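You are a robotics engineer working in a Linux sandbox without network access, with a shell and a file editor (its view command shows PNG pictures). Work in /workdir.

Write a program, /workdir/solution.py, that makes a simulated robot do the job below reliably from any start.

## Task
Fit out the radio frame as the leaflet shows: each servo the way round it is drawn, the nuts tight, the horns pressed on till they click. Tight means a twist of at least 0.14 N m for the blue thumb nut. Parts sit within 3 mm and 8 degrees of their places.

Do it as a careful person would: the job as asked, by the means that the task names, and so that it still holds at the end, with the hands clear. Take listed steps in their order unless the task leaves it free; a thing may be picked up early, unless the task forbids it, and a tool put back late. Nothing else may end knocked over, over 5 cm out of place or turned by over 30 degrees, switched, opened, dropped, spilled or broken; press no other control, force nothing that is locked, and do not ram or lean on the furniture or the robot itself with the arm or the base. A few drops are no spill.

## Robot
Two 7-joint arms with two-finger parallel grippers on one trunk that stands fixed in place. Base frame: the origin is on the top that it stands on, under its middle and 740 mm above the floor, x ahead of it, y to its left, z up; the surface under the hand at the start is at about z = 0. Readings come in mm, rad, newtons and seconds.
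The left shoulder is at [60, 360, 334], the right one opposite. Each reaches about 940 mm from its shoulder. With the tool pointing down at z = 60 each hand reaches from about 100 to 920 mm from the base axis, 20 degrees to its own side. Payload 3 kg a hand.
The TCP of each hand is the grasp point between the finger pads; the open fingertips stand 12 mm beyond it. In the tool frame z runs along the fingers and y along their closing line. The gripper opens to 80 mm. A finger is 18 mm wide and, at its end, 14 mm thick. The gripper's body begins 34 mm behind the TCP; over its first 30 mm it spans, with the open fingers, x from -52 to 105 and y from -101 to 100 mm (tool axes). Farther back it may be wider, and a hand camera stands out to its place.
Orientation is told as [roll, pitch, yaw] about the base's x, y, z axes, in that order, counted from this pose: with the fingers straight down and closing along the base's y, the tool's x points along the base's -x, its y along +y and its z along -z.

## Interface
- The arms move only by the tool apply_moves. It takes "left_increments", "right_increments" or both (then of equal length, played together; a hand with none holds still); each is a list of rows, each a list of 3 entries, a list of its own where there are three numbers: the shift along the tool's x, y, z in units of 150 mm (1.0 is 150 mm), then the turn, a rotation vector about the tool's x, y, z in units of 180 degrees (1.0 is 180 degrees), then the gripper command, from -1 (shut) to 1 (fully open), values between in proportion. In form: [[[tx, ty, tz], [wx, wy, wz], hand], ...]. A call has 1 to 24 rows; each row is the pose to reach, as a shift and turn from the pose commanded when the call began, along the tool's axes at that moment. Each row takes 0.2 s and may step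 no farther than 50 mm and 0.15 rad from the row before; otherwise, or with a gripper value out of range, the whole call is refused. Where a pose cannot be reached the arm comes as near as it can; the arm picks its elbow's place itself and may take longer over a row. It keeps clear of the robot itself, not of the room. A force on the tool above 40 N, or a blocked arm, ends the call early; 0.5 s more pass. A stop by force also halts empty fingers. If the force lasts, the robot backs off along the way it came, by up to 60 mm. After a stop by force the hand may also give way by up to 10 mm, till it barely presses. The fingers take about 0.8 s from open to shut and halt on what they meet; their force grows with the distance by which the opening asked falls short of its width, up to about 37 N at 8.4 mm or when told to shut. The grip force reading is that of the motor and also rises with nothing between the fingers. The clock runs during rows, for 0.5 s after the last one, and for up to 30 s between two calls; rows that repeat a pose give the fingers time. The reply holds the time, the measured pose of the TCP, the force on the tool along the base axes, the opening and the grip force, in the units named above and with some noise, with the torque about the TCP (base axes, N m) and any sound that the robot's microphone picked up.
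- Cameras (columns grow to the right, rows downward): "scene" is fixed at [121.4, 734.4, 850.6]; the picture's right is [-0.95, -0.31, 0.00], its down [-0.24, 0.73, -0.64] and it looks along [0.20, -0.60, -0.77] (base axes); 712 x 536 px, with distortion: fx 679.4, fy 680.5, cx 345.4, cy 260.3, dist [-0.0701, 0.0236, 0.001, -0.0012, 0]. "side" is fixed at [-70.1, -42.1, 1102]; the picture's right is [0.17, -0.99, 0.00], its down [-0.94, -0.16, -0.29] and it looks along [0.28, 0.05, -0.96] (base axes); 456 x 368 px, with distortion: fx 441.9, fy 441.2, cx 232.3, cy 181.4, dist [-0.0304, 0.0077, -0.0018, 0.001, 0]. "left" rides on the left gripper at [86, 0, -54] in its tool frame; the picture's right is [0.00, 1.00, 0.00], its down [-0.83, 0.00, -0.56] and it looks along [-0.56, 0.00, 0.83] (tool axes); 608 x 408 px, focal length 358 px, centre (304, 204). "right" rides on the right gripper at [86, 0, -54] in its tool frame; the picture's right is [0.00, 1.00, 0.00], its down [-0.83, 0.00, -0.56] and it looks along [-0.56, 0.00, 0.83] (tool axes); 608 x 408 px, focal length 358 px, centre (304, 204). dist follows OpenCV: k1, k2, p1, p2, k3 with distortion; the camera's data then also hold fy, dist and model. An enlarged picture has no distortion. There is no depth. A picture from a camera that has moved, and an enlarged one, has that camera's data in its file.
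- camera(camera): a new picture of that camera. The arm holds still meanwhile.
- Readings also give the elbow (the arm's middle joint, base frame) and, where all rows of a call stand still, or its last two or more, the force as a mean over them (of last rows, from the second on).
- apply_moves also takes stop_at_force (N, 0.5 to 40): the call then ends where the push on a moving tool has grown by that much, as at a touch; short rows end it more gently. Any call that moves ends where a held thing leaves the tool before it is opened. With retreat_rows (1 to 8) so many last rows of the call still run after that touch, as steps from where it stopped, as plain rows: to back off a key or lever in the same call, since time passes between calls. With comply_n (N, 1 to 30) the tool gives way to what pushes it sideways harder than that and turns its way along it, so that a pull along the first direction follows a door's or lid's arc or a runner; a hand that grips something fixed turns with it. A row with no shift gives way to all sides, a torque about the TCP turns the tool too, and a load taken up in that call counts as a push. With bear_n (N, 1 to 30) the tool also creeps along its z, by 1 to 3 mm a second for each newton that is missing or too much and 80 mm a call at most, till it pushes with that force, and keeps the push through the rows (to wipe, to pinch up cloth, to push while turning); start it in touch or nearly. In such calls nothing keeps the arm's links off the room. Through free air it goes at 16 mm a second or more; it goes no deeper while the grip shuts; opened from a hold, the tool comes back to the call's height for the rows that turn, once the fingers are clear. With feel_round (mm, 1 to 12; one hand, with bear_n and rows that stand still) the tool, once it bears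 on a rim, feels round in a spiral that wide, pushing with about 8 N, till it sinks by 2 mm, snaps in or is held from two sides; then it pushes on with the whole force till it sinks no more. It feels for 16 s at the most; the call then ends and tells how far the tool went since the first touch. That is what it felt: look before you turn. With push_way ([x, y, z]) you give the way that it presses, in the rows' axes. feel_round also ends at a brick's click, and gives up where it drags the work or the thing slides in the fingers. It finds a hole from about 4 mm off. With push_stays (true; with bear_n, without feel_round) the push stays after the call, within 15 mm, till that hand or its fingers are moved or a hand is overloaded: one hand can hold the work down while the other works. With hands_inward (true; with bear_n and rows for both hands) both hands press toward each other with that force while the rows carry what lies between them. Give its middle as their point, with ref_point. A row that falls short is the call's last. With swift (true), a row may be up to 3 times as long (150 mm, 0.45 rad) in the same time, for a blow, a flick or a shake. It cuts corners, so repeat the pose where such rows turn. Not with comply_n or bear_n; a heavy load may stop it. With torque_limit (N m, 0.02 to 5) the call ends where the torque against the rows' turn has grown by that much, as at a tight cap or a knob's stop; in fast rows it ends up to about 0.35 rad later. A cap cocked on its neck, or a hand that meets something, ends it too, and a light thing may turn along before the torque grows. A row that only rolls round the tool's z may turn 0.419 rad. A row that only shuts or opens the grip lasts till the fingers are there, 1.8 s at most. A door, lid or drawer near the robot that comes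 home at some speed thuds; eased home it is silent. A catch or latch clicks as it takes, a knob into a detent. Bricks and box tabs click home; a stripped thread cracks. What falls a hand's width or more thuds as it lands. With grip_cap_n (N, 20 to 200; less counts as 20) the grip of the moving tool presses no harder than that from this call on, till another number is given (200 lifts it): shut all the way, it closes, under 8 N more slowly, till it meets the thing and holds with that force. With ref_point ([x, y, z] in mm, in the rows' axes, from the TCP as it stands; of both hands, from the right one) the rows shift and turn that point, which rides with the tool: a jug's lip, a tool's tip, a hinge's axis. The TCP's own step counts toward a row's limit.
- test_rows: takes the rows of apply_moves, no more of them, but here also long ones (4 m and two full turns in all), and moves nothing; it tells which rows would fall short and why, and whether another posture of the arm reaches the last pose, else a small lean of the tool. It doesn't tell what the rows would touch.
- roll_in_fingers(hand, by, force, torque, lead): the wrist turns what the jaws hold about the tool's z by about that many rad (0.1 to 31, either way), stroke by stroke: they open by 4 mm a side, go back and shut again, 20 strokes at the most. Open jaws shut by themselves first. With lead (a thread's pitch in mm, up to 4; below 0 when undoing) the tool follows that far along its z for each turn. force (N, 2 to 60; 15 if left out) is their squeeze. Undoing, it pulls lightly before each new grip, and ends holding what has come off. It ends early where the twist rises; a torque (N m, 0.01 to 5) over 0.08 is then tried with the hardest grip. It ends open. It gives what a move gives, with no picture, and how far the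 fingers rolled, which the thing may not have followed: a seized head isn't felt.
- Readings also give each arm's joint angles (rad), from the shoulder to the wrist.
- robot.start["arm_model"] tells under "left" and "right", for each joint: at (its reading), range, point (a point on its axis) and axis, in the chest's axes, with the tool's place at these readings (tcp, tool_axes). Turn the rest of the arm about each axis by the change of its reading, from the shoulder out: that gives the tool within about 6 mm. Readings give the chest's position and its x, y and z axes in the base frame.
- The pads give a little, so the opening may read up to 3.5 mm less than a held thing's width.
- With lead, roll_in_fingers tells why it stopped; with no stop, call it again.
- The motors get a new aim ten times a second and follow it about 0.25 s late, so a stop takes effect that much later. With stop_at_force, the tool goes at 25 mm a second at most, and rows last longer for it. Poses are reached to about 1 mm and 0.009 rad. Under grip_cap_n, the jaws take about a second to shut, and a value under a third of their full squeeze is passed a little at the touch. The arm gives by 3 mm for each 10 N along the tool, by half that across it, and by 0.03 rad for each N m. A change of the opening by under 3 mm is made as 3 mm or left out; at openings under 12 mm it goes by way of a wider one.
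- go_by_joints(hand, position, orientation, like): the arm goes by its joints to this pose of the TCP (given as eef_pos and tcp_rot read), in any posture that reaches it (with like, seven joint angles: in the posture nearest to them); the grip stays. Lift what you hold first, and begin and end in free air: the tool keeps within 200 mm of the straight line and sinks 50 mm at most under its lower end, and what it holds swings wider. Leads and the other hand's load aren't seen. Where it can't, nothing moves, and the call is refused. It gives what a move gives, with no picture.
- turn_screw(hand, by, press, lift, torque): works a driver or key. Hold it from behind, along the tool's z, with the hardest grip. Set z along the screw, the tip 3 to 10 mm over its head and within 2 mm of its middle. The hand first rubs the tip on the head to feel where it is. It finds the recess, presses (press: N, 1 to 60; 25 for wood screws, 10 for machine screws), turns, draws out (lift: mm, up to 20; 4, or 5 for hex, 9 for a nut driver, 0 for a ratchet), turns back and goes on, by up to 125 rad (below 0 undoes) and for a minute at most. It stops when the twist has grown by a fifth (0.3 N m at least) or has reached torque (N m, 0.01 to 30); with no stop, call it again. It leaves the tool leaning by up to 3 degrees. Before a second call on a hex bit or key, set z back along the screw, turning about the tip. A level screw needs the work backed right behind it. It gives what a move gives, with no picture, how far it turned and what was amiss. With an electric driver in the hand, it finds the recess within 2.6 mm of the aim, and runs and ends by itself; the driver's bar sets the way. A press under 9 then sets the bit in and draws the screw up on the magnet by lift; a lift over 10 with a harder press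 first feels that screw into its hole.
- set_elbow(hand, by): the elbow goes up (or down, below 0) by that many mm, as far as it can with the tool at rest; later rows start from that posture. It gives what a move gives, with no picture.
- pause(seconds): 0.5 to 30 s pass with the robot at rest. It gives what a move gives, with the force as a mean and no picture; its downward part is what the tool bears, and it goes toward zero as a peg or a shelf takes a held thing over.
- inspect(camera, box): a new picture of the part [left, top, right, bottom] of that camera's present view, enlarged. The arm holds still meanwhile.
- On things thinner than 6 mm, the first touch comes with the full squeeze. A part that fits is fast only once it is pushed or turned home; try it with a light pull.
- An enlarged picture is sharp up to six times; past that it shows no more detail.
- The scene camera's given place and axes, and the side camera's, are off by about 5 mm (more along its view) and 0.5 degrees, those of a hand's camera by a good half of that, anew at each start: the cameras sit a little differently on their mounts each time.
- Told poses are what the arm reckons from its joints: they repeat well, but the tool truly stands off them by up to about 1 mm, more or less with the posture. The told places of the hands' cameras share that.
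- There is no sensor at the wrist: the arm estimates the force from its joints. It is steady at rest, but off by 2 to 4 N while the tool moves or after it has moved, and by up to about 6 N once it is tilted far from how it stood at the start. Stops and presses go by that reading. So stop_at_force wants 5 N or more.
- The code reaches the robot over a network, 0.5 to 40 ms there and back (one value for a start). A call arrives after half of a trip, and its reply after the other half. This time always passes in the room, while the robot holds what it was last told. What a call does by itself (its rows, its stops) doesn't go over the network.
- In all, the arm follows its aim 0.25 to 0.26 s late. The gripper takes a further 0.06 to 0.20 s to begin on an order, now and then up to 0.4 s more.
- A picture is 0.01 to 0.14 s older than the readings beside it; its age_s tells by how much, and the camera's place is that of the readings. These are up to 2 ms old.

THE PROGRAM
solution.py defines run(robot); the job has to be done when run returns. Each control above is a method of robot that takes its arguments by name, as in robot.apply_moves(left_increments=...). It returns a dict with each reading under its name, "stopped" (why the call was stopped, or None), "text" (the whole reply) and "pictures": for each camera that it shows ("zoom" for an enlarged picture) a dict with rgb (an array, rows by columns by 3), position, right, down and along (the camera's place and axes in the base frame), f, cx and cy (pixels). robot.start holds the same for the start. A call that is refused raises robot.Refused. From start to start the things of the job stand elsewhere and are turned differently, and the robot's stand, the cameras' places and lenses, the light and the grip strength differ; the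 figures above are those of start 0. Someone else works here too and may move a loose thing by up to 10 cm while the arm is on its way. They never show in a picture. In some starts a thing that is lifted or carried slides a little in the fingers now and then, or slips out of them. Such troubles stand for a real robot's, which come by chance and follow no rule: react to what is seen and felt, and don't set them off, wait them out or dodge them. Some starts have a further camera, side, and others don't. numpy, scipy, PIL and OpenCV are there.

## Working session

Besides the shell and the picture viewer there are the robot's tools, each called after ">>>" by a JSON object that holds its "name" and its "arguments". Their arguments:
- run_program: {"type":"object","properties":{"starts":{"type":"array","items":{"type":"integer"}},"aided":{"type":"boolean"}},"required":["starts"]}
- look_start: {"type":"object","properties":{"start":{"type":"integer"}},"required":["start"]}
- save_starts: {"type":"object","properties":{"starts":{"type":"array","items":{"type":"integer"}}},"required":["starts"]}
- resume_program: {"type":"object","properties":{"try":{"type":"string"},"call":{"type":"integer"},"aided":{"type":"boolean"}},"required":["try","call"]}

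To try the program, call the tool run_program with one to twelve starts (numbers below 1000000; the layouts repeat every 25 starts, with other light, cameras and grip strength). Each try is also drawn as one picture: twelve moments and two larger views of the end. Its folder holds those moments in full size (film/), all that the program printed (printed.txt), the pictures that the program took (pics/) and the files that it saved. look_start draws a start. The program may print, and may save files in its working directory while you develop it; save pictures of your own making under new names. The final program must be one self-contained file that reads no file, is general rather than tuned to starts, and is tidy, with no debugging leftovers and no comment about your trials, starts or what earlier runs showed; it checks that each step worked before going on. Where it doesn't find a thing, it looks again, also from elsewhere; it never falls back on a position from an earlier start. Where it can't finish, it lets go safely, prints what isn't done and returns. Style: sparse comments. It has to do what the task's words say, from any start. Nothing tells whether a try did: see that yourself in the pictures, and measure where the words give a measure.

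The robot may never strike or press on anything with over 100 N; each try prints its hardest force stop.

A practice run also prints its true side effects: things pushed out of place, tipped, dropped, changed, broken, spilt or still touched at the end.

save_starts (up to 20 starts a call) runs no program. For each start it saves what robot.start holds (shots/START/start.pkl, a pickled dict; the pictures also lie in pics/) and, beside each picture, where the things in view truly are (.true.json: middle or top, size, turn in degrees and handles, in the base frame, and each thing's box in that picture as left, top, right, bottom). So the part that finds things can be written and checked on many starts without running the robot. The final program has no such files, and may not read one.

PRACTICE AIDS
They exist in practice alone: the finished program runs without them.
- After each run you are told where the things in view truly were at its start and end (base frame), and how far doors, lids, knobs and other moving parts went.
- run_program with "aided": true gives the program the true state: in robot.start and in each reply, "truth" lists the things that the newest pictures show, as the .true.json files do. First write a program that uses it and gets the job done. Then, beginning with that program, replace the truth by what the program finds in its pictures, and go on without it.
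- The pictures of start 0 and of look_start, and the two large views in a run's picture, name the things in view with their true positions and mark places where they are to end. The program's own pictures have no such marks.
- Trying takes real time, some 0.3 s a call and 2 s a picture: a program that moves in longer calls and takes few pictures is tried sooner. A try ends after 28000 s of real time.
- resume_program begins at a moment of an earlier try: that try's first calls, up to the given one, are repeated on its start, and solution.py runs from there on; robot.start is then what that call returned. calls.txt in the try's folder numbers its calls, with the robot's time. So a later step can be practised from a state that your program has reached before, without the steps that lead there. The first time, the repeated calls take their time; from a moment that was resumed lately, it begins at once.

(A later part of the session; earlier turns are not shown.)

```bash
cd /workdir && cat src/h_job.py; cat dev/dbg.py dev/quick.py dev/log.sh dev/build.sh
```

```text
# ---------------------------------------------------------------- the job

NUT_LOOSE, NUT_TIGHT, PITCH = 15.5, 10.1, .8
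HORN_LOOSE, HORN_HEIGHT = 14.1, 9.
STROKE, STROKE_START = 4.6, 1.5
TIGHT_TORQUE = .17


class Job:
    def __init__(self, robot):
        self.rig = Rig(robot)
        self.bench = Bench(self.rig)
        self.carried = self.held = None

    def steps(self):
        """The leaflet's steps in order, as a kind of part and its seat on the frame."""
        sides = self.bench.shaft_sides
        return ([(SERVO, shift(0, y, -SERVO.entry) @ turn_z(np.pi * (sides[y] < 0))) for y in SLOTS]
                + [(BAR, shift(x, 0, 2.4) @ turn_z(np.pi / 2)) for x in (-27, 27)]
                + [(NUT, shift(x, y, NUT_LOOSE)) for x, y in STUDS]
                + [(HORN, shift(SHAFT_AT * sides[y], y, HORN_LOOSE)) for y in SLOTS]
                + [(RECEIVER, shift(y=RECEIVER_AT)), (BATTERY, shift(y=BATTERY_AT)), (WEIGHT, shift(y=WEIGHT_AT))])

    def run(self):
        left = [kind.name for kind, count in KIT.items() for _ in range(count)]
        try:
            self.draw_back()
            self.bench.take_stock()
            for kind, seat in self.steps():
                self.install(kind, seat)
                left.remove(kind.name)
            print('The radio frame is fitted out.')
        except Trouble as trouble:
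            print(f'Not done: {", ".join(left)} ({trouble}).')
        try:
            self.free_hand()
            for hand in HANDS:
                self.rig.park(hand, self.bench.bounds())
        except Trouble as trouble:
            print(f'The arms are not parked ({trouble}).')

    def draw_back(self):
        for hand in HANDS:
            x, _, z = self.rig.tool(hand)[:3, 3]
            self.rig.line(hand, shift(z=max(320 - z, 0)) @ self.rig.aim[hand], 40)
            self.rig.line(hand, shift(x=min(430 - x, 0)) @ self.rig.aim[hand], 40)

    def install(self, kind, seat):
        bench, part, failures = self.bench, None, []
        self.rig.sounds, self.rig.caution = '', 0.
        for _ in range(24):
            bench.whim = min(.4 * len(failures), 1.5)
            try:
                self.recover()
                if part not in bench.parts:
                    part = self.choose(kind, seat)
                bench.measure(part)
                if not self.sits(part, seat):
                    move = plan(bench, part, seat, 1)
                    move = move if move and move.cost < 8 else plan(bench, part, seat)
                    if move is None:
                        raise Trouble(f'no hand can bring the {kind.name} to its place')
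                    self.pick(part, move)
                    self.put(part, move, seat)
                    if not move.final:
                        continue
                if kind is NUT:
                    self.tighten(part, seat)
                elif kind is HORN:
                    self.press(part)
                part.seat = seat
                return
            except Trouble as trouble:
                failures.append(trouble)
                if len(failures) == 9:
                    raise
        raise Trouble(f'the {kind.name} does not get to its place')

    def choose(self, kind, seat):
        bench = self.bench
        bench.search([kind])
        parts = [part for part in bench.parts if part.kind is kind and part.seat is None]
        if not parts:
            raise Trouble(f'no {kind.name} is to be found')
        return min(parts, key=lambda part: getattr(plan(bench, part, seat, 1), 'cost', 99) - 200 * (
            norm(part.centre - carry(bench.frame @ seat, kind.middle)) < 20))

    def sits(self, part, seat):
        home = self.bench.frame @ seat
        if part.kind is NUT:
            home = shift(z=np.clip(part.T[2, 3] - home[2, 3], NUT_TIGHT - NUT_LOOSE, 1)) @ home
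        return part.kind.mismatch(part.T, home) < 2.2

    # -- picking and placing

    def close_look(self, hand, kind, T):
        return self.rig.look(hand, kind.centre(T), min(2 * kind.radius + 24, 999 if kind is BAR else 100))

    def sight(self, hand, part, play=LEVEL):
        """The part's pose as it shows from where the hand is; it has to be about where it is thought to be."""
        kind, view = part.kind, self.close_look(hand, part.kind, part.T)
        screens = self.bench.screens(part.centre, part)
        T = fit(kind.shape, part.T, [view], (3, 2, 1.2, .8, .5), play, screens=screens)
        if likeness(kind.shape, T, [view], screens) < .35 or kind.mismatch(T, part.T) > 3.5:
            raise Trouble(f'the {kind.name} has moved')
        return T

    def lower(self, hand, goal, stride=5., force=7):
        """Moves gently to a pose; returns by how much a touch made it stop short."""
        self.rig.line(hand, goal, stride, stop_at_force=force)
        return self.rig.tool(hand)[2, 3] - goal[2, 3]

    def check_grip(self, move, kind):
        if not -4 < self.rig.gap(move.hand) - move.width < 2:
            raise Trouble(f'the {kind.name} is not in the fingers')

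    def pick(self, part, move):
        rig, hand, kind = self.rig, move.hand, part.kind
        self.bench.go(hand, move.take_posture)
        T = self.sight(hand, part)
        tool, part.T = T @ inv(part.T) @ move.take_tool, T
        above = headroom(tool, min(kind.bottom(T), tool[2, 3] - 20)) @ tool
        rig.opening[hand] = min(move.width + SPARE, 80)
        rig.line(hand, above)
        rig.check_reach(hand, tool)
        if self.lower(hand, tool) > 2.5:
            raise Trouble(f'the fingers met something beside the {kind.name}')
        rig.grip(hand, 0)
        self.check_grip(move, kind)
        part.T = kind.twin(self.sight(hand, part, (1, 1, .02, 2e-4, 2e-4, .01)), T)
        self.carried, self.held = (part, move), inv(rig.tool(hand)) @ part.T
        skin = kind.skin[::len(kind.skin) // 40]
        rig.load[hand] = np.c_[carry(self.held, skin[:, :3]), skin[:, 3] + 2]
        if rig.line(hand, above, 5, stop_at_force=14)['stopped']:
            raise Trouble(f'the {kind.name} does not come free')
        self.check_grip(move, kind)

    def sight_load(self, part, hand):
        """Finds how the part sits in the fingers now; it may have slid down or turned between them."""
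        kind, tool = part.kind, self.rig.tool(hand)
        before, pads = tool @ self.held, pose(upright(tool), carry(tool, 7 * Z))
        view = self.close_look(hand, kind, before)

        def from_start(slide, play):
            T = fit(kind.shape, pads @ slide @ inv(pads) @ before, [view], (2.5, 1.5, 1, .7, .5), play, pads)
            return edge_share(kind.shape, T, view), T

        still, sliding, turning = (1, 1, .02, 2e-4, 2e-4, .01), (.3, 1, 3, .002, 2e-4, .01), (.3, 1, 3, .005, .1, .01)
        share, T = from_start(shift(), still)
        found = [(share + .1, T)] * int(kind.mismatch(T, before) < .8) + [from_start(shift(), sliding)]
        starts = [shift()]
        if max(share for share, _ in found) < .7:
            starts = [shift(x, 0, z) @ turn_y(angle) for x in (0, -4, 4) for z in (0, -4, -8)
                      for angle in (0, -.12, .12, -.3, .3)]
        for slide in starts:
            share, T = from_start(slide, turning)
            found.append((share - .05 - .015 * abs(slide[0, 3]), T))
        share, T = max(found, key=lambda entry: entry[0])
        if share < .38:
            raise Trouble(f'the {kind.name} sits awry in the fingers')
        self.held = kind.twin(inv(tool) @ T, self.held)
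        return view

    def sight_seat(self, part, hand, seat):
        """Looks at the held part and at the frame; returns the pose in which the part will sit."""
        bench, close = self.bench, self.sight_load(part, hand)
        load = part.kind.shape.placed(self.rig.tool(hand) @ self.held)
        seen = bench.track_frame([self.rig.look(hand), close], load)
        home, mouth = bench.frame @ seat, carry(seen @ seat, part.kind.entry * Z)
        if part.kind is HORN:
            servo = min((p for p in bench.parts if p.kind is SERVO), key=lambda p: norm(p.centre - mouth))
            T = fit(SERVO.shape, seen @ servo.seat, [close], (1.2, .8, .5), (1, 1, .02, 2e-4, 2e-4, .01),
                    screens=load + bench.screens(servo.centre, servo))
            mouth = carry(T, SHAFT_AT * X + 43 * Z)
        home[:2, 3] = close.on_level(close.project(mouth), home[2, 3] + part.kind.entry)[:2]
        return home

    def put(self, part, move, seat):
        self.bench.go(move.hand, move.leave_posture)
        self.check_grip(move, part.kind)
        if move.final:
            self.insert(part, move, seat)
            self.let_go(part, move)
            part.T = self.sight(move.hand, part, (1, 1, .1, .02, .02, .02))
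            if not self.sits(part, seat):
                raise Trouble(f'the {part.kind.name} does not sit in its place')
        else:
            self.set_down(part, move)

    def set_down(self, part, move):
        hand, goal = move.hand, move.leave_tool
        try:
            self.sight_load(part, hand)
            upright = part.kind.twin(move.target, goal @ self.held) @ inv(self.held)
            self.approach(part, move, upright, 12)
            goal = upright
        except Trouble:
            self.check_grip(move, part.kind)
        self.lower(hand, shift(z=-3) @ goal, 2, 6)
        self.let_go(part, move)

    def approach(self, part, move, goal, height):
        rig, hand = self.rig, move.hand
        if not np.isfinite(crowding(shift(z=1.5)[None] @ goal, min(move.width + SPARE - 2, 80),
                                    self.bench.fixed(part), [])[0]):
            raise Trouble(f'the {part.kind.name} has slid too far in the fingers')
        rig.line(hand, shift(z=max(rig.aim[hand][2, 3] - goal[2, 3], height)) @ goal)
        rig.check_reach(hand, goal)
        if self.lower(hand, shift(z=height) @ goal) > 2.5:
            raise Trouble(f'something is in the way of the {part.kind.name}')

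    def insert(self, part, move, seat):
        rig, hand, kind = self.rig, move.hand, part.kind
        like, enough = move.leave_tool @ self.held, min(kind.entry / 2, 2.2)
        home = self.sight_seat(part, hand, seat)
        for spiral in (2.5, 3.5, 4.5):
            self.approach(part, move, kind.twin(home, like) @ inv(self.held), kind.entry + 9)
            home = self.sight_seat(part, hand, seat)
            goal = kind.twin(home, like) @ inv(self.held)
            self.lower(hand, shift(z=kind.entry + 2) @ goal, 1)
            if self.lower(hand, shift(z=-2) @ goal, 1.2, 6) - 2 > enough:
                rig.rows(hand, [np.eye(4)] * 2, bear_n=8, feel_round=spiral, push_way=(-goal[2, :3]).tolist())
                self.lower(hand, shift(z=goal[2, 3] - 2 - rig.aim[hand][2, 3]) @ rig.aim[hand], 1.2, 6)
            self.check_grip(move, kind)
            if rig.tool(hand)[2, 3] - goal[2, 3] < enough:
                return
        raise Trouble(f'the {kind.name} does not go in')

    def let_go(self, part, move):
        part.T = self.rig.tool(move.hand) @ self.held
        self.rig.grip(move.hand, min(move.width + SPARE - 1, 80))
        self.carried, self.rig.load[move.hand] = None, NO_LOAD
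        self.rise(move.hand)

    def rise(self, hand):
        """Lifts an empty hand clear of everything and opens it."""
        rig = self.rig
        if rig.gap(hand) > rig.opening[hand] + 3:
            rig.grip(hand, min(rig.gap(hand) + SPARE, 80))
        if rig.aim[hand][2, 3] < CRUISE + 15:
            rig.line(hand, headroom(rig.aim[hand], rig.aim[hand][2, 3] - 35) @ rig.aim[hand], 12)
        if rig.opening[hand] < 80:
            rig.grip(hand, 80)

    def free_hand(self):
        """Gets the hand empty and clear after a failed step."""
        rig, hand = self.rig, self.rig.active
        if self.carried:
            part, move = self.carried
            if rig.grip(hand, 0) < 2:
                self.let_go(part, move)
                self.bench.forget(part)
            else:
                rig.line(hand, headroom(rig.aim[hand], part.kind.bottom(rig.aim[hand] @ self.held)) @ rig.aim[hand], 8)
                self.put(part, way_out(self.bench, part, move), None)
        elif hand:
            self.rise(hand)

    def recover(self):
        self.free_hand()
        if self.bench.frame_lost:
            self.bench.find_frame()

    # -- fastening

    def stand_over(self, part, height, opening, roll=None):
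        """Brings a plumb hand above a round part; returns it with its tool pose at that height on the part."""
        bench = self.bench
        tools = np.array([shift(*part.T[:3, 3] + height * UP) @ turn_z(yaw * DEG) @ DOWN for yaw in range(0, 360, 30)])
        costs = crowding(tools, opening, bench.fixed(part), bench.loose(part))
        hand, above, q = bench.best_posture([(cost, hand, shift(z=40) @ tool)
                                             for cost, tool in zip(costs, tools) for hand in HANDS if cost < np.inf])
        if roll is not None:
            above, q = above @ turn_z(q[6] - roll), np.r_[q[:6], roll]
        bench.go(hand, q)
        return hand, above

    def tighten(self, part, seat):
        """Spins a nut down with long strokes of the wrist, then pulls it up to its torque."""
        rig, grip_at, wide = self.rig, 16., 30.
        for _ in range(3):
            hand, above = self.stand_over(part, grip_at, wide, STROKE_START)
            part.T = self.sight(hand, part, (2, 2, .1, 2e-4, 2e-4, 2e-4))
            tool = pose(above[:3, :3], part.T[:3, 3] + grip_at * UP)
            rig.opening[hand] = wide
            rig.check_reach(hand, tool)
            if self.lower(hand, tool, 3) > 2:
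                raise Trouble('the fingers met something beside the thumb nut')
            feed = PITCH * STROKE / (2 * np.pi)
            for _ in range(min(int((part.T[2, 3] - FRAME_TOP - NUT_TIGHT - .3) / feed), 8)):
                rig.grip(hand, 0)
                self.roll(hand, STROKE, feed)
                rig.grip(hand, wide)
                self.roll(hand, -STROKE)
            reply = rig.call('roll_in_fingers', hand=hand, by=14, lead=PITCH, torque=TIGHT_TORQUE)
            rig.aim[hand] = rig.tool(hand)
            tight = 'torque' in (reply['stopped'] or '')
            part.T = shift(*rig.tool(hand)[:2, 3], FRAME_TOP + NUT_TIGHT)
            self.rise(hand)
            self.bench.track_frame([rig.look(hand)], part.solids())
            part.T = self.sight(hand, part, (2, 2, 2, 2e-4, 2e-4, 2e-4))
            if tight and self.sits(part, seat) and part.T[2, 3] < FRAME_TOP + NUT_TIGHT + 1.5:
                return
        raise Trouble('the thumb nut does not get tight')

    def roll(self, hand, angle, feed=0.):
        shares = np.linspace(0, 1, int(abs(angle) / .4) + 2)[1:]
        reply = self.rig.rows(hand, [shift(z=feed * share) @ turn_z(angle * share) for share in shares])
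        if reply['stopped']:
            self.rig.grip(hand, self.rig.gap(hand) + SPARE)
            raise Trouble(reply['stopped'])

    def press(self, part):
        """Presses a horn home with the shut fingertips."""
        rig = self.rig
        hand, above = self.stand_over(part, HORN_HEIGHT + FINGERTIP, 0)
        tool = pose(above[:3, :3], part.T[:3, 3] + (HORN_HEIGHT + FINGERTIP) * UP)
        rig.grip(hand, 0)
        self.lower(hand, shift(z=4) @ tool)
        self.lower(hand, shift(z=-10) @ tool, 1.2, 20)
        if 'snap' not in rig.sounds:
            rig.rows(hand, [np.eye(4)] * 8, bear_n=29)
        self.rise(hand)
        if 'snap' not in rig.sounds:
            raise Trouble('the servo horn did not click')


def run(robot):
    Job(robot).run()


# ---- debug layer
import pickle, builtins, time, sys, io, traceback
np.set_printoptions(precision=2,suppress=True,linewidth=200)
class D: n=0; t=0; log=None; rec=[]; states={}; truth=[]; t0=time.time(); job=None; live=True
def log(*a): builtins.print(f'[{D.n} {D.t:.0f}]',*a,file=D.log or sys.stdout,flush=True)
KEYS={SERVO:'standard',BATTERY:'battery',RECEIVER:'yellow',HORN:'horn',NUT:'nut',WEIGHT:'weight',BAR:'bar'}
def tell(kind,T):
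    c=kind.centre(T); s=f'{kind.name} {c.round(1)} h{heading(T)/DEG:.1f} l{lean(T)/DEG:.1f}'
    tr=[t for t in D.truth if KEYS[kind] in t['name']]
    if tr:
        t=min(tr,key=lambda t:norm(c-t['centre'])); s+=f' ERR {(c-t["centre"]).round(1)} y{t["yaw"]:.0f} t{t["tilt"]}'
    return s
class Pk(pickle.Pickler):
    def persistent_id(s,o):
        if isinstance(o,Kind): return o.name
        if o is D.job.rig.robot: return 'robot'
        if isinstance(o,type) and o.__name__ in ('Job','Rig','Bench','Part','Solid','Arm','Move','Stop'): return 'class '+o.__name__
def unpickle(data,robot):
    class U(pickle.Unpickler):
        def persistent_load(s,k): return robot if k=='robot' else globals()[k[6:]] if k.startswith('class ') else [K for K in KIT if K.name==k][0]
    return U(io.BytesIO(data)).load()
class Recorder:
    def __init__(s,robot): s.robot=robot; s.start=robot.start; s.Refused=robot.Refused
    def __getattr__(s,name):
        def f(**k):
            D.n+=1
            try: r=getattr(s.robot,name)(**k)
            except s.Refused as e: D.rec.append((name,k,str(e))); log('REFUSED',name,e,k if name=='go_by_joints' else ''); raise
            D.t=r.get('t',D.t)
            if r.get('truth'): D.truth=r['truth']
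            D.rec.append((name,k,{a:({c:{x:y for x,y in p.items() if x!='rgb'} for c,p in b.items()} if a=='pictures' else b) for a,b in r.items() if a!='text'}))
            h=k.get('hand') or ('left' if 'left_increments' in k else 'right')
            if r.get('stopped') or r.get('heard') or name=='roll_in_fingers' or 'bear_n' in k:
                log('    ',name,{a:b for a,b in k.items() if 'incr' not in a and a not in('like','orientation','position','push_way','hand')},r[h+'_eef_pos'],'F',r[h+'_ft_force'],'g',r[h+'_finger_gap'],{a:b for a,b in r.items() if not a.startswith(('left','right','chest','head','stopped in')) and a not in('t','text','pictures','truth') and b})
            return r
        return f
def trace(owner,name,after=None,before=None):
    get=(lambda:globals()[name]) if owner is None else (lambda:getattr(owner,name)); f=get()
    def g(*a,**k):
        if before: before(*a,**k)
        r=f(*a,**k)
        if after: after(r,*a,**k)
        return r
    globals().__setitem__(name,g) if owner is None else setattr(owner,name,g)
def _tr(s,*a): Exception.__init__(s,*a); log('TROUBLE',*a,'@',' '.join(f.name for f in traceback.extract_stack()[-7:-1] if f.name!='g'),'last',D.last)
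Trouble.__init__=_tr; D.last=None
def _inst(job,kind,seat):
    D.job=job; b=io.BytesIO(); Pk(b).dump(job); D.states[D.n]=b.getvalue(); log('=====',kind.name,seat[:3,3],f'real {time.time()-D.t0:.0f} cpu {time.process_time():.0f}'); save()
def save():
    if D.live: pickle.dump(dict(start=D.start,rec=D.rec,states=D.states,first=D.first),open('rec.pkl','wb'))
trace(Job,'install',before=_inst)
trace(None,'edge_share',lambda r,*a,**k:setattr(D,'last',f'e{r:.2f}'))
trace(None,'likeness',lambda r,*a,**k:setattr(D,'last',f'{D.last} k{r:.2f}'))
trace(Kind,'recognise',lambda r,K,vs,c,sp,lv,sc=(),tumbled=False:(r[1]>.3 or len(vs)>1) and log('  rec',len(vs),'T'*tumbled,f'{r[1]:.2f}',tell(K,r[0])))
trace(Bench,'scan',lambda r,b,h,d,th:log('scan',h,th,b.rig.tool(h)[:3,3],'missing',[k.name for k in b.missing(KIT)]))
trace(Bench,'overview',lambda r,b:log('overview',b.mat[:3,3],heading(b.mat)/DEG,b.frame[:3,3],b.rig.white))
trace(Bench,'calibrate',lambda r,b,h:log('cal',h,b.rig.camera[h][:3,3],b.frame[:3,3],f'{heading(b.frame)/DEG:.2f}',D.last))
trace(Bench,'read_leaflet',lambda r,b:log('leaflet',b.shaft_sides,b.leaflet[0].T[:3,3],'mat',b.mat[:3,3],heading(b.mat)/DEG))
trace(Bench,'track_frame',lambda r,b,*a:log('  frame',r[:3,3],f'{heading(r)/DEG:.2f}',D.last))
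trace(Job,'pick',before=lambda j,p,m:log('PICK',m.hand,f'w{m.width:.0f} tilt {180-lean(m.take_tool)/DEG:.0f}/{180-lean(m.leave_tool)/DEG:.0f} cost {m.cost:.1f}',m.final,m.take_tool[:3,3],m.leave_tool[:3,3]),after=lambda r,j,p,m:log('  gap',j.rig.gap(m.hand)))
trace(Job,'sight',lambda r,j,h,p,*a:log('  sight',tell(p.kind,r),'d',(r-p.T)[:3,3],D.last))
trace(Job,'sight_load',before=lambda j,p,h:setattr(D,'held',j.held),after=lambda r,j,p,h:log('  load d',p.kind.centre(j.held)-p.kind.centre(D.held),'rot',(rotvec(j.held@inv(D.held))/DEG).round(1),D.last))
trace(Job,'let_go',before=lambda j,p,m:log('  letgo',tell(p.kind,j.rig.tool(m.hand)@j.held)))
def run(robot):
    D.log=open('log.txt','w'); D.start=robot.start; D.first=0
    try:
        if 'RESUME' in globals():
            D.n=D.first=RESUME[0]; job=unpickle(RESUME[1],Recorder(robot)); resume(job)
        else: Job(Recorder(robot)).run()
    except Exception: log(traceback.format_exc()); raise
    finally: log('END real',time.time()-D.t0,'cpu',time.process_time()); save()
def resume(job):
    steps=job.steps()[sum(p.seat is not None for p in job.bench.parts):][:globals().get('STEPS',99)]
    Job.steps=lambda s:steps; Job.draw_back=Bench.take_stock=lambda s:None; job.run()
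_steps=Job.steps
Job.steps=lambda s:[x for x in _steps(s) if x[0] in (SERVO,RECEIVER,BATTERY,WEIGHT)]
#!/bin/bash
sed -e 's/; the commanded pose now lies on the row.s line, as far along as the tool got//' -e 's/the force on the tool changed by as much as was asked/FORCE/' -e 's/np.float64//g' /workdir/runs/$1*/log.txt
#!/bin/bash
cd /workdir; cat src/[a-z]_*.py > dev/sol.py; cat dev/sol.py "$@" > solution.py
```

```bash
cd /workdir && cat src/c_vision.py
```

```text
# ---------------------------------------------------------------- pictures and shape fitting

# For each colour: its hue and the spread of it in degrees, its least and its greatest saturation.
HUES = {'grey': (0, 400, -1, .22), 'green': (118, 42, .14, 9), 'blue': (180, 22, .5, 9), 'red': (-22, 24, .55, 9),
        'yellow': (22, 13, .55, 9), 'wood': (8, 22, .15, .7), 'purple': (-105, 35, .22, 9),
        'lime': (98, 19, .2, 9)}
PAINTS = list(HUES) + ['ink']


def ramp(value, low, high):
    return np.clip((value - low) / (high - low), 0, 1)


def hue_and_saturation(rgb):
    r, g, b = np.moveaxis(np.log(rgb + 8), -1, 0)
    u, v = (r - b) / 2 ** .5, (2 * g - r - b) / 6 ** .5
    return np.arctan2(v, u), np.hypot(u, v)


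def tints(rgb):
    """How much each pixel is of each colour, from 0 to 1."""
    hue, saturation = hue_and_saturation(rgb)
    return {name: ramp(np.abs(wrap(hue - middle * DEG)), 1.25 * spread * DEG, .75 * spread * DEG)
            * ramp(saturation, low - .2 * abs(low), low + .2 * abs(low)) * ramp(saturation, 1.25 * high, .75 * high)
            for name, (middle, spread, low, high) in HUES.items()}


def white_of(views):
    """The colour that grey things have in these views."""
    pixels, white = np.vstack([view.blurred(2)[::4, ::4].reshape(-1, 3) for view in views]), np.array([1.07, 1.04, .89])
    for limit in (.22, .18, .14, .1):
        saturation = hue_and_saturation(pixels / white)[1]
        white = np.median(pixels[saturation <= max(limit, np.percentile(saturation, 10))], 0)
        white /= white.mean()
    return white


def camera_pose(picture):
    axes = np.array([picture[key] for key in ('right', 'down', 'along')], float).T
    return pose(Rotation.from_matrix(axes).as_matrix(), picture['position'])


def sample(image, uv):
    flat = uv.reshape(-1, 2).astype(np.float32)
    grid = np.pad(flat, ((0, -len(flat) % 512 + 512), (0, 0))).reshape(-1, 512, 2)
    values = cv2.remap(image, grid, None, cv2.INTER_LINEAR, borderMode=cv2.BORDER_REPLICATE)
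    return values.reshape((-1,) + image.shape[2:])[:len(flat)].reshape(uv.shape[:-1] + image.shape[2:])


class View:
    """A hand camera's picture, with its pose and the solids that may stand in its way."""

    def __init__(self, picture, tool, camera, screens=(), white=(1., 1., 1.)):
        self.tool, self.T = tool, tool @ camera
        self.rgb = np.asarray(picture['rgb'], np.float32) / np.float32(white)
        self.f = picture['f']
        self.centre = np.array([picture['cx'], picture['cy']]) - .5
        self.size = np.array(self.rgb.shape[1::-1])
        self.screens = list(screens)
        self.cache = {}

    @property
    def eye(self):
        return self.T[:3, 3]

    def depth(self, points):
        return np.maximum((points - self.eye) @ self.T[:3, 2], 1.)

    def project(self, points):
        return (points - self.eye) @ self.T[:3, :2] * (self.f / self.depth(points))[..., None] + self.centre

    def inside(self, uv, margin=2):
        return np.all((uv >= margin) & (uv <= self.size - 1 - margin), -1)

    def sees(self, points, screens=()):
        seen = self.inside(self.project(points))
        for solid in itertools.chain(self.screens, screens):
            seen &= ~solid.hides(points, self.eye, -.3)
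        return seen

    def rays(self, uv):
        return unit((np.asarray(uv, float) - self.centre) / self.f @ self.T[:3, :2].T + self.T[:3, 2])

    def on_level(self, uv, z):
        ray = self.rays(uv)
        return self.eye + ray * ((z - self.eye[2]) / np.minimum(ray[..., 2], -1e-3))[..., None]

    def blurred(self, sigma):
        sigma = max(.75, round(sigma * 2) / 2)
        if sigma not in self.cache:
            self.cache[sigma] = cv2.GaussianBlur(self.rgb, (0, 0), sigma)
        return self.cache[sigma]

    def reduced(self, scale):
        """A smaller copy of the picture, the places of its pixels, and which of them are not screened."""
        small = cv2.resize(self.rgb, None, fx=scale, fy=scale, interpolation=cv2.INTER_AREA)
        uv = (np.indices(small.shape[:2])[::-1].transpose(1, 2, 0) + .5) / scale - .5
        return small, uv, ~self.covered(uv, self.screens, 2.)

    def covered(self, uv, solids, grow):
        far, mask = self.eye + 3000 * self.rays(uv).reshape(-1, 3), np.zeros(uv.shape[:-1], bool)
        for solid in solids:
            mask |= solid.hides(far, self.eye, grow).reshape(mask.shape)
        return mask

    def cues(self, scale):
        """Reduced maps of the edges in eight directions, followed by those of the paints."""
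        small, _, shown = self.reduced(scale)
        gx, gy = (cv2.Sobel(np.sqrt(small + 10), -1, *order) / 8 for order in ((1, 0), (0, 1)))
        whole, maps = np.hypot(norm(gx), norm(gy)) + 1e-6, []
        for angle in np.arange(8) * np.pi / 8:
            across = norm(gx * np.cos(angle) + gy * np.sin(angle))
            edges = across ** 2 / (across ** 2 + .06) * (across / whole) ** 6
            maps.append(np.where(shown, cv2.GaussianBlur(edges, (0, 0), .9), .15))
        maps += [np.where(shown, cv2.dilate(tint, np.ones((3, 3))), .4) for tint in tints(small).values()]
        return np.array(maps + [np.ones_like(whole)], np.float32)

    def blobs(self, distance, masks):
        """Pixels round which a colour stands out, strongest first, for each colour."""
        grain = 3.
        small, uv, shown = self.reduced(min(1., distance / self.f / grain))
        shown &= ~self.covered(uv, masks, 3.)
        ground = cv2.medianBlur(np.clip(small, 0, 255).astype(np.uint8), 33).astype(np.float32)
        maps, light = tints(small), np.log((small.mean(2) + 8) / (ground.mean(2) + 8))
        contrast = np.maximum(ramp(light, -.08, -.3), (1 - tints(ground)['grey']) * ramp(light, .55, .35))
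        maps['black'] = np.maximum(maps['grey'] * contrast, maps['purple'])
        maps['white'] = maps['grey'] * ramp(light, .08, .3)
        found = {}
        for name, tint in maps.items():
            tint = (tint * shown).astype(np.float32)
            heap = cv2.GaussianBlur(tint, (0, 0), 8 / grain) - .5 * cv2.GaussianBlur(tint, (0, 0), 25 / grain)
            peaks = (heap > .2) & (heap == cv2.dilate(heap, np.ones((13, 13))))
            found[name] = uv[peaks][np.argsort(-heap[peaks])]
        return found


class Shape:
    """What a thing looks like: samples of its edges and its paint, and the solids that it fills."""

    def __init__(self, spacing=1.5):
        self.spacing = spacing
        self.edges, self.paint = np.zeros((0, 14)), np.zeros((0, 7))
        self.rods, self.solids, self.slack = [], [], []

    def edge(self, points, tangent, face_a, face_b, rounding=0., crease=1.):
        columns = [np.broadcast_to(np.asarray(v, float), points.shape) for v in (points, tangent, face_a, face_b)]
        columns[1:] = map(unit, columns[1:])
        self.edges = np.vstack([self.edges, np.hstack(columns + [np.tile((rounding, crease), (len(points), 1))])])

    def line(self, a, b, face_a, face_b, rounding=0., crease=1.):
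        a, b = np.array(a, float), np.array(b, float)
        n = max(2, int(norm(b - a) / self.spacing))
        self.edge(a + np.outer((np.arange(n) + .75) / (n + .5), b - a), b - a, face_a, face_b, rounding, crease)

    def outline(self, corners, face):
        for a, b in zip(corners, np.roll(corners, 1, 0)):
            self.line(a, b, face, face)

    def coat(self, colour, points, faces):
        points = np.array(points, float).reshape(-1, 3)
        rows = np.c_[points, np.broadcast_to(faces, points.shape), np.full(len(points), PAINTS.index(colour))]
        self.paint = np.vstack([self.paint, rows])

    def strip(self, area):
        self.paint = self.paint[area.distance(self.paint[:, :3]) > .8]

    def patch(self, colour, x, y, z, face):
        """Paints over a flat rectangle, given by two spans and a level."""
        area = block(*(np.broadcast_to(span, 2) for span in (x, y, z)))
        self.strip(area)
        inner = np.maximum(area.half - self.spacing, 0)
        ticks = [np.linspace(-h, h, int(np.ceil(h / (1.6 * self.spacing))) + 1) for h in inner]
        self.coat(colour, area.T[:3, 3] + list(itertools.product(*ticks)), face)

    def panel(self, colour, x, y, z, face):
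        self.patch(colour, x, y, z, face)
        corners = np.array(list(itertools.product(*map(np.atleast_1d, (x, y, z)))), float)
        self.outline(corners[[0, 1, 3, 2]], face)

    def fill(self, solid, slack=.3):
        self.solids.append(solid)
        self.slack.append(slack)

    def box(self, colour, x, y, z, rounding=0., crease=.3):
        solid = block(x, y, z)
        self.fill(solid, .3 + .32 * rounding)
        core, axes = solid.half - rounding, np.eye(3)
        for i, sa, sb in itertools.product(range(3), (-1, 1), (-1, 1)):
            a, b = sa * axes[i - 1], sb * axes[i - 2]
            middle = solid.T[:3, 3] + (a + b) * core
            self.line(middle - axes[i] * core, middle + axes[i] * core, a, b, rounding, crease)
        for i, end in itertools.product(range(3), (0, 1)):
            spans = [span[end] if k == i else span for k, span in enumerate((x, y, z))]
            self.patch(colour, *spans, (2 * end - 1) * axes[i])

    def spokes(self, radius):
        angles = np.linspace(0, 2 * np.pi, max(20, int(2 * np.pi * radius / self.spacing)), endpoint=False)
        return rot(2, angles)[:, :, 0]

    def ring(self, centre, radius, face_a=(0, 1), face_b=None, crease=1.):
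        """A circular edge between two faces, each given by its radial and axial normal."""
        out = self.spokes(radius)
        faces = [out * face[0] + UP * face[1] for face in (face_a, face_b or face_a)]
        self.edge(np.array(centre) + radius * out, np.cross(UP, out), *faces, 0., crease)

    def drum(self, colour, x, y, radius, z, chamfer=0., crease=.3):
        self.fill(post(x, y, radius, z), .3 + .5 * chamfer)
        out = self.spokes(radius)[::4]
        self.coat(colour, (x, y, np.mean(z)) + radius * out, out)
        self.rods.append((x, y, radius, z[0] + chamfer, z[1] - chamfer))
        for level, way in zip(z, (-1, 1)):
            self.coat(colour, (x, y, level) + .6 * radius * out, way * UP)
            if chamfer:
                self.ring((x, y, level), radius - chamfer, (0, way), (1, way), crease)
                self.ring((x, y, level - way * chamfer), radius, (1, 0), (1, way), crease)
            else:
                self.ring((x, y, level), radius, (0, way), (1, 0), crease)

    def placed(self, T):
        return [solid.moved(T) for solid in self.solids]

    def open_to(self, points, eye):
        free = np.ones(len(points), bool)
        for solid, slack in zip(self.solids, self.slack):
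            free &= ~solid.hides(points, eye, -slack)
        return free

    def contours(self, eye):
        """Points, tangents and weights of the edges that show from the eye, in the shape's axes."""
        points, tangents, face_a, face_b = self.edges[:, :12].reshape(-1, 4, 3).transpose(1, 0, 2)
        sight = unit(eye - points)
        front_a, front_b = np.sum(face_a * sight, 1), np.sum(face_b * sight, 1)
        rim = (front_a > 0) != (front_b > 0)
        across = unit(np.cross(sight, tangents))
        across *= np.sign(np.sum(across * (face_a + face_b), 1))[:, None]
        points = points + self.edges[:, 12:13] * np.where(rim[:, None], across, unit(face_a + face_b))
        weights = np.where(rim, 1., self.edges[:, 13] * (np.minimum(front_a, front_b) > .12))
        rows = [np.c_[points, tangents, weights][weights > 0]]
        for x, y, radius, low, high in self.rods:
            to_eye = eye[:2] - (x, y)
            if norm(to_eye) > 1.5 * radius:
                for side in (-1, 1):
                    angle = np.arctan2(to_eye[1], to_eye[0]) + side * np.arccos(radius / norm(to_eye))
                    levels = np.linspace(low, high, int((high - low) / self.spacing) + 4)[1:-1]
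                    rows.append([(x + radius * np.cos(angle), y + radius * np.sin(angle), z, 0, 0, 1, 1)
                                 for z in levels])
        rows = np.vstack(rows)
        rows = rows[self.open_to(rows[:, :3], eye)]
        return rows[:, :3], rows[:, 3:6], rows[:, 6]

    def colours(self, eye):
        """Points, colour numbers and weights of the paint that shows from the eye."""
        rows = self.paint[np.sum(self.paint[:, 3:6] * unit(eye - self.paint[:, :3]), 1) > .3]
        rows = rows[self.open_to(rows[:, :3], eye)]
        numbers = rows[:, 6].astype(int)
        return rows[:, :3], numbers, np.bincount(numbers)[numbers] ** -.6


def match_edges(shape, T, view, reach, screens=()):
    """Looks across each modelled edge, up to reach mm, for the edge in the picture.

    Returns the points, the unit directions of search, the offsets found (nan for none) and weights.
    """
    points, tangents, weights = shape.contours(carry(inv(T), view.eye))
    points, tangents = carry(T, points), tangents @ T[:3, :3].T
    seen = view.sees(points, screens)
    points, tangents, weights = points[seen], tangents[seen], weights[seen]
    if not len(points):
        return points, points, weights, weights
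    across = np.cross(unit(view.eye - points), tangents)
    weights, across = weights * norm(across), unit(across)
    pixel = float(np.median(view.depth(points))) / view.f
    step = max(reach / 9, .6 * pixel)
    n = int(np.clip(np.ceil(reach / step), 3, 9)) + 2
    offsets = np.arange(-n, n + 1) * step
    probes = (points[:, None, None] + offsets[:, None, None] * across[:, None, None]
              + np.linspace(-.4, .4, 5)[:, None] * shape.spacing * tangents[:, None, None])
    profile = sample(view.blurred(.6 * step / pixel), view.project(probes)).mean(2)
    slope = norm(profile[:, 2:] - profile[:, :-2])
    left, mid, right = slope[:, :-2], slope[:, 1:-1], slope[:, 2:]
    offsets, contrast = offsets[2:-2], mid / np.sqrt(profile[:, 2:-2].mean(2) + 10)
    merit = np.where((mid >= left) & (mid >= right) & (contrast > .5),
                     np.minimum(contrast, 4.) * np.exp(-(offsets / offsets[-1]) ** 2), 0)
    rows, best = np.arange(len(points)), merit.argmax(1)
    left, mid, right = left[rows, best], mid[rows, best], right[rows, best]
    found = offsets[best] + step * .5 * (left - right) / np.minimum(left + right - 2 * mid, -1e-6)
    return points, across, np.where(merit[rows, best] > 0, found, np.nan), weights


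def robust_step(J, offsets, weights, reach, stiffness, gone):
    step = np.zeros(len(gone))
    for scale in reach * np.array([1, .7, .5, .35, .25, .25]):
        w = 6 * weights / (1 + ((offsets - J @ step) / scale) ** 2) ** 2
        step = np.linalg.solve(J.T * w @ J + stiffness, J.T @ (w * offsets) - stiffness @ gone)
    return step


FREE = (10, 10, 10, .3, .3, .3)
LEVEL = (10, 10, .02, 2e-4, 2e-4, .3)


def fit(shape, T, views, reaches=(2.5, 1.5, .8, .5), play=FREE, pivot=None, screens=()):
    """Moves the shape onto the edges in the views; play is its freedom along and about the pivot's axes."""
    pivot = shift(*T[:3, 3]) if pivot is None else pivot
    local, d, stiffness = inv(pivot) @ T, np.zeros(6), np.diag(1 / np.square(play))
    for reach in reaches:
        points, across, offsets, weights = (np.concatenate(c) for c in zip(
            *(match_edges(shape, T, view, reach, screens) for view in views)))
        ok = np.isfinite(offsets)
        if ok.sum() < 8:
            break
        lever, across = carry(inv(pivot), points[ok]) - d[:3], across[ok] @ pivot[:3, :3]
        d += robust_step(np.c_[across, np.cross(lever, across)], offsets[ok], weights[ok], reach, stiffness, d)
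        T = pivot @ twist(d) @ local
    return T


def edge_share(shape, T, view, screens=()):
    points, _, offsets, weights = match_edges(shape, T, view, .6, screens)
    if len(points) < 8:
        return 0.
    close = np.abs(np.nan_to_num(offsets, nan=9.)) < .22 + .5 * view.depth(points) / view.f
    return float(weights @ close / weights.sum())


def paint_share(shape, T, view, screens=()):
    points, numbers, weights = shape.colours(carry(inv(T), view.eye))
    points = carry(T, points)
    weights = weights * view.sees(points, screens)
    rgb = sample(view.blurred(1.5), view.project(points))
    ink = ramp(rgb.sum(1) / (np.percentile(rgb.sum(1), 75) + 1), .85, .6)
    found = np.choose(numbers, [*tints(rgb).values(), ink])
    return float((weights @ found + 1e-3) / (weights.sum() + 1e-3))


def likeness(shape, T, views, screens=()):
    """How well the shape explains the views, from 0 to 1."""
    scores = [edge_share(shape, T, view, screens) * paint_share(shape, T, view, screens) for view in views]
    return float(np.mean(scores))


def sweep(shape, middle, poses, views, span, grain):
    """Slides the shape from each pose up to span mm over the views; returns (score, pose), best first."""
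    centres = np.array([carry(T, middle) for T in poses])
    scores, lines = np.ones(len(poses)), []
    for view in views:
        scale = min(1., float(np.median(view.depth(centres))) / view.f / grain)
        n = int(np.ceil(span * view.f * scale / np.median(view.depth(centres))))
        maps = np.pad(view.cues(scale), ((0, 0), (2 * n, 2 * n), (2 * n, 2 * n)), constant_values=.15)
        windows = np.lib.stride_tricks.sliding_window_view(maps, (2 * n + 1, 2 * n + 1), (1, 2))

        def gather(layers, points, weights):
            cells = np.rint((view.project(points) + .5) * scale - .5).astype(int) + n
            u, v = np.clip(cells, 0, np.array(windows.shape[2:0:-1]) - 1).T
            return np.tensordot(np.float32(weights / weights.sum()), windows[layers, v, u], 1) if len(u) else 1.

        moves = []
        for k, T in enumerate(poses):
            eye = carry(inv(T), view.eye)
            points, tangents, weights = (column[::2] for column in shape.contours(eye))
            way = view.project(carry(T, points + tangents)) - view.project(carry(T, points))
            layers = np.rint(np.arctan2(way[:, 1], way[:, 0]) * 8 / np.pi + 4).astype(int) % 8
            heat = gather(layers, carry(T, points), weights)
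            points, numbers, weights = shape.colours(eye)
            heat = heat * gather(8 + numbers, carry(T, points), weights)
            scores[k] *= heat.max() ** (1 / len(views))
            moves.append(np.unravel_index(heat.argmax(), heat.shape)[::-1])
        lines.append((view.eye, view.rays(view.project(centres) + (np.array(moves) - n) / scale)))
    planes = [(np.eye(3) - rays[:, :, None] * rays[:, None], eye) for eye, rays in lines]
    A = sum(P for P, _ in planes) + 1e-3 * np.outer(UP, UP)
    moved = np.linalg.solve(A, (sum(P @ eye for P, eye in planes) + 1e-3 * centres * UP)[..., None])[..., 0]
    scores /= 1 + sum(norm(np.einsum('nij,nj->ni', P, moved - eye)) for P, eye in planes) ** 2 / 100
    return [(scores[k], shift(*moved[k] - centres[k]) @ poses[k]) for k in np.argsort(-scores)]


def footprint(views, colour, level):
    """Level pose of the largest patch of a colour in the views, with y along its length."""
    grid = np.stack(np.meshgrid(np.arange(0, 700, 3.), np.arange(-720, 720, 3.), [level], indexing='ij'), -1)[:, :, 0]
    seen = [view.sees(grid.reshape(-1, 3)).reshape(grid.shape[:2]) for view in views]
    votes = [tints(sample(view.blurred(1), view.project(grid)))[colour] for view in views]
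    mask = np.uint8(np.sum(np.multiply(votes, seen), 0) > .5 * np.sum(seen, 0))
    mask = cv2.morphologyEx(mask, cv2.MORPH_CLOSE, np.ones((4, 4)))
    count, labels, stats, _ = cv2.connectedComponentsWithStats(cv2.morphologyEx(mask, cv2.MORPH_OPEN, np.ones((5, 5))))
    for label in 1 + np.argsort(-stats[1:, cv2.CC_STAT_AREA])[:3]:
        (x, y), (a, b), angle = cv2.minAreaRect(np.float32(grid[labels == label][:, :2]))
        yield shift(x, y, level) @ turn_z((angle + 90 * (a > b)) * DEG)


def calibrate(shape, T, views, reaches):
    """Finds a camera's mount and the pose of a level shape together, from views taken all round it."""
    mount, start = inv(views[0].tool) @ views[0].T, T
    d = np.zeros(12 + 3 * len(views))
    for reach in reaches:
        play = np.r_[3, 3, 3, .006, .006, .006, 10, 10, .3, 1e-3, 1e-3, .1, [.2 if reach < 2 else .005] * 3 * len(views)]
        J, offsets, weights = [], [], []
        for k, view in enumerate(views):
            own = slice(12 + 3 * k, 15 + 3 * k)
            points, across, found, weight = match_edges(shape, shift(*d[own]) @ T, view, reach)
            rows, axes, ok = np.zeros((len(points), len(d))), view.T[:3, :3], np.isfinite(found)
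            rows[:, :6] = -np.c_[across @ axes, np.cross(points - view.eye, across) @ axes]
            rows[:, 6:12], rows[:, own] = np.c_[across, np.cross(points - T[:3, 3], across)], across
            J, offsets, weights = J + [rows[ok]], np.r_[offsets, found[ok]], np.r_[weights, weight[ok]]
        d += robust_step(np.vstack(J), offsets, weights, reach, np.diag(play ** -2.), d)
        T = shift(*start[:3, 3]) @ twist(d[6:12]) @ pose(start[:3, :3])
        for view in views:
            view.T = view.tool @ mount @ twist(d[:6])
    return mount @ twist(d[:6]), T
```

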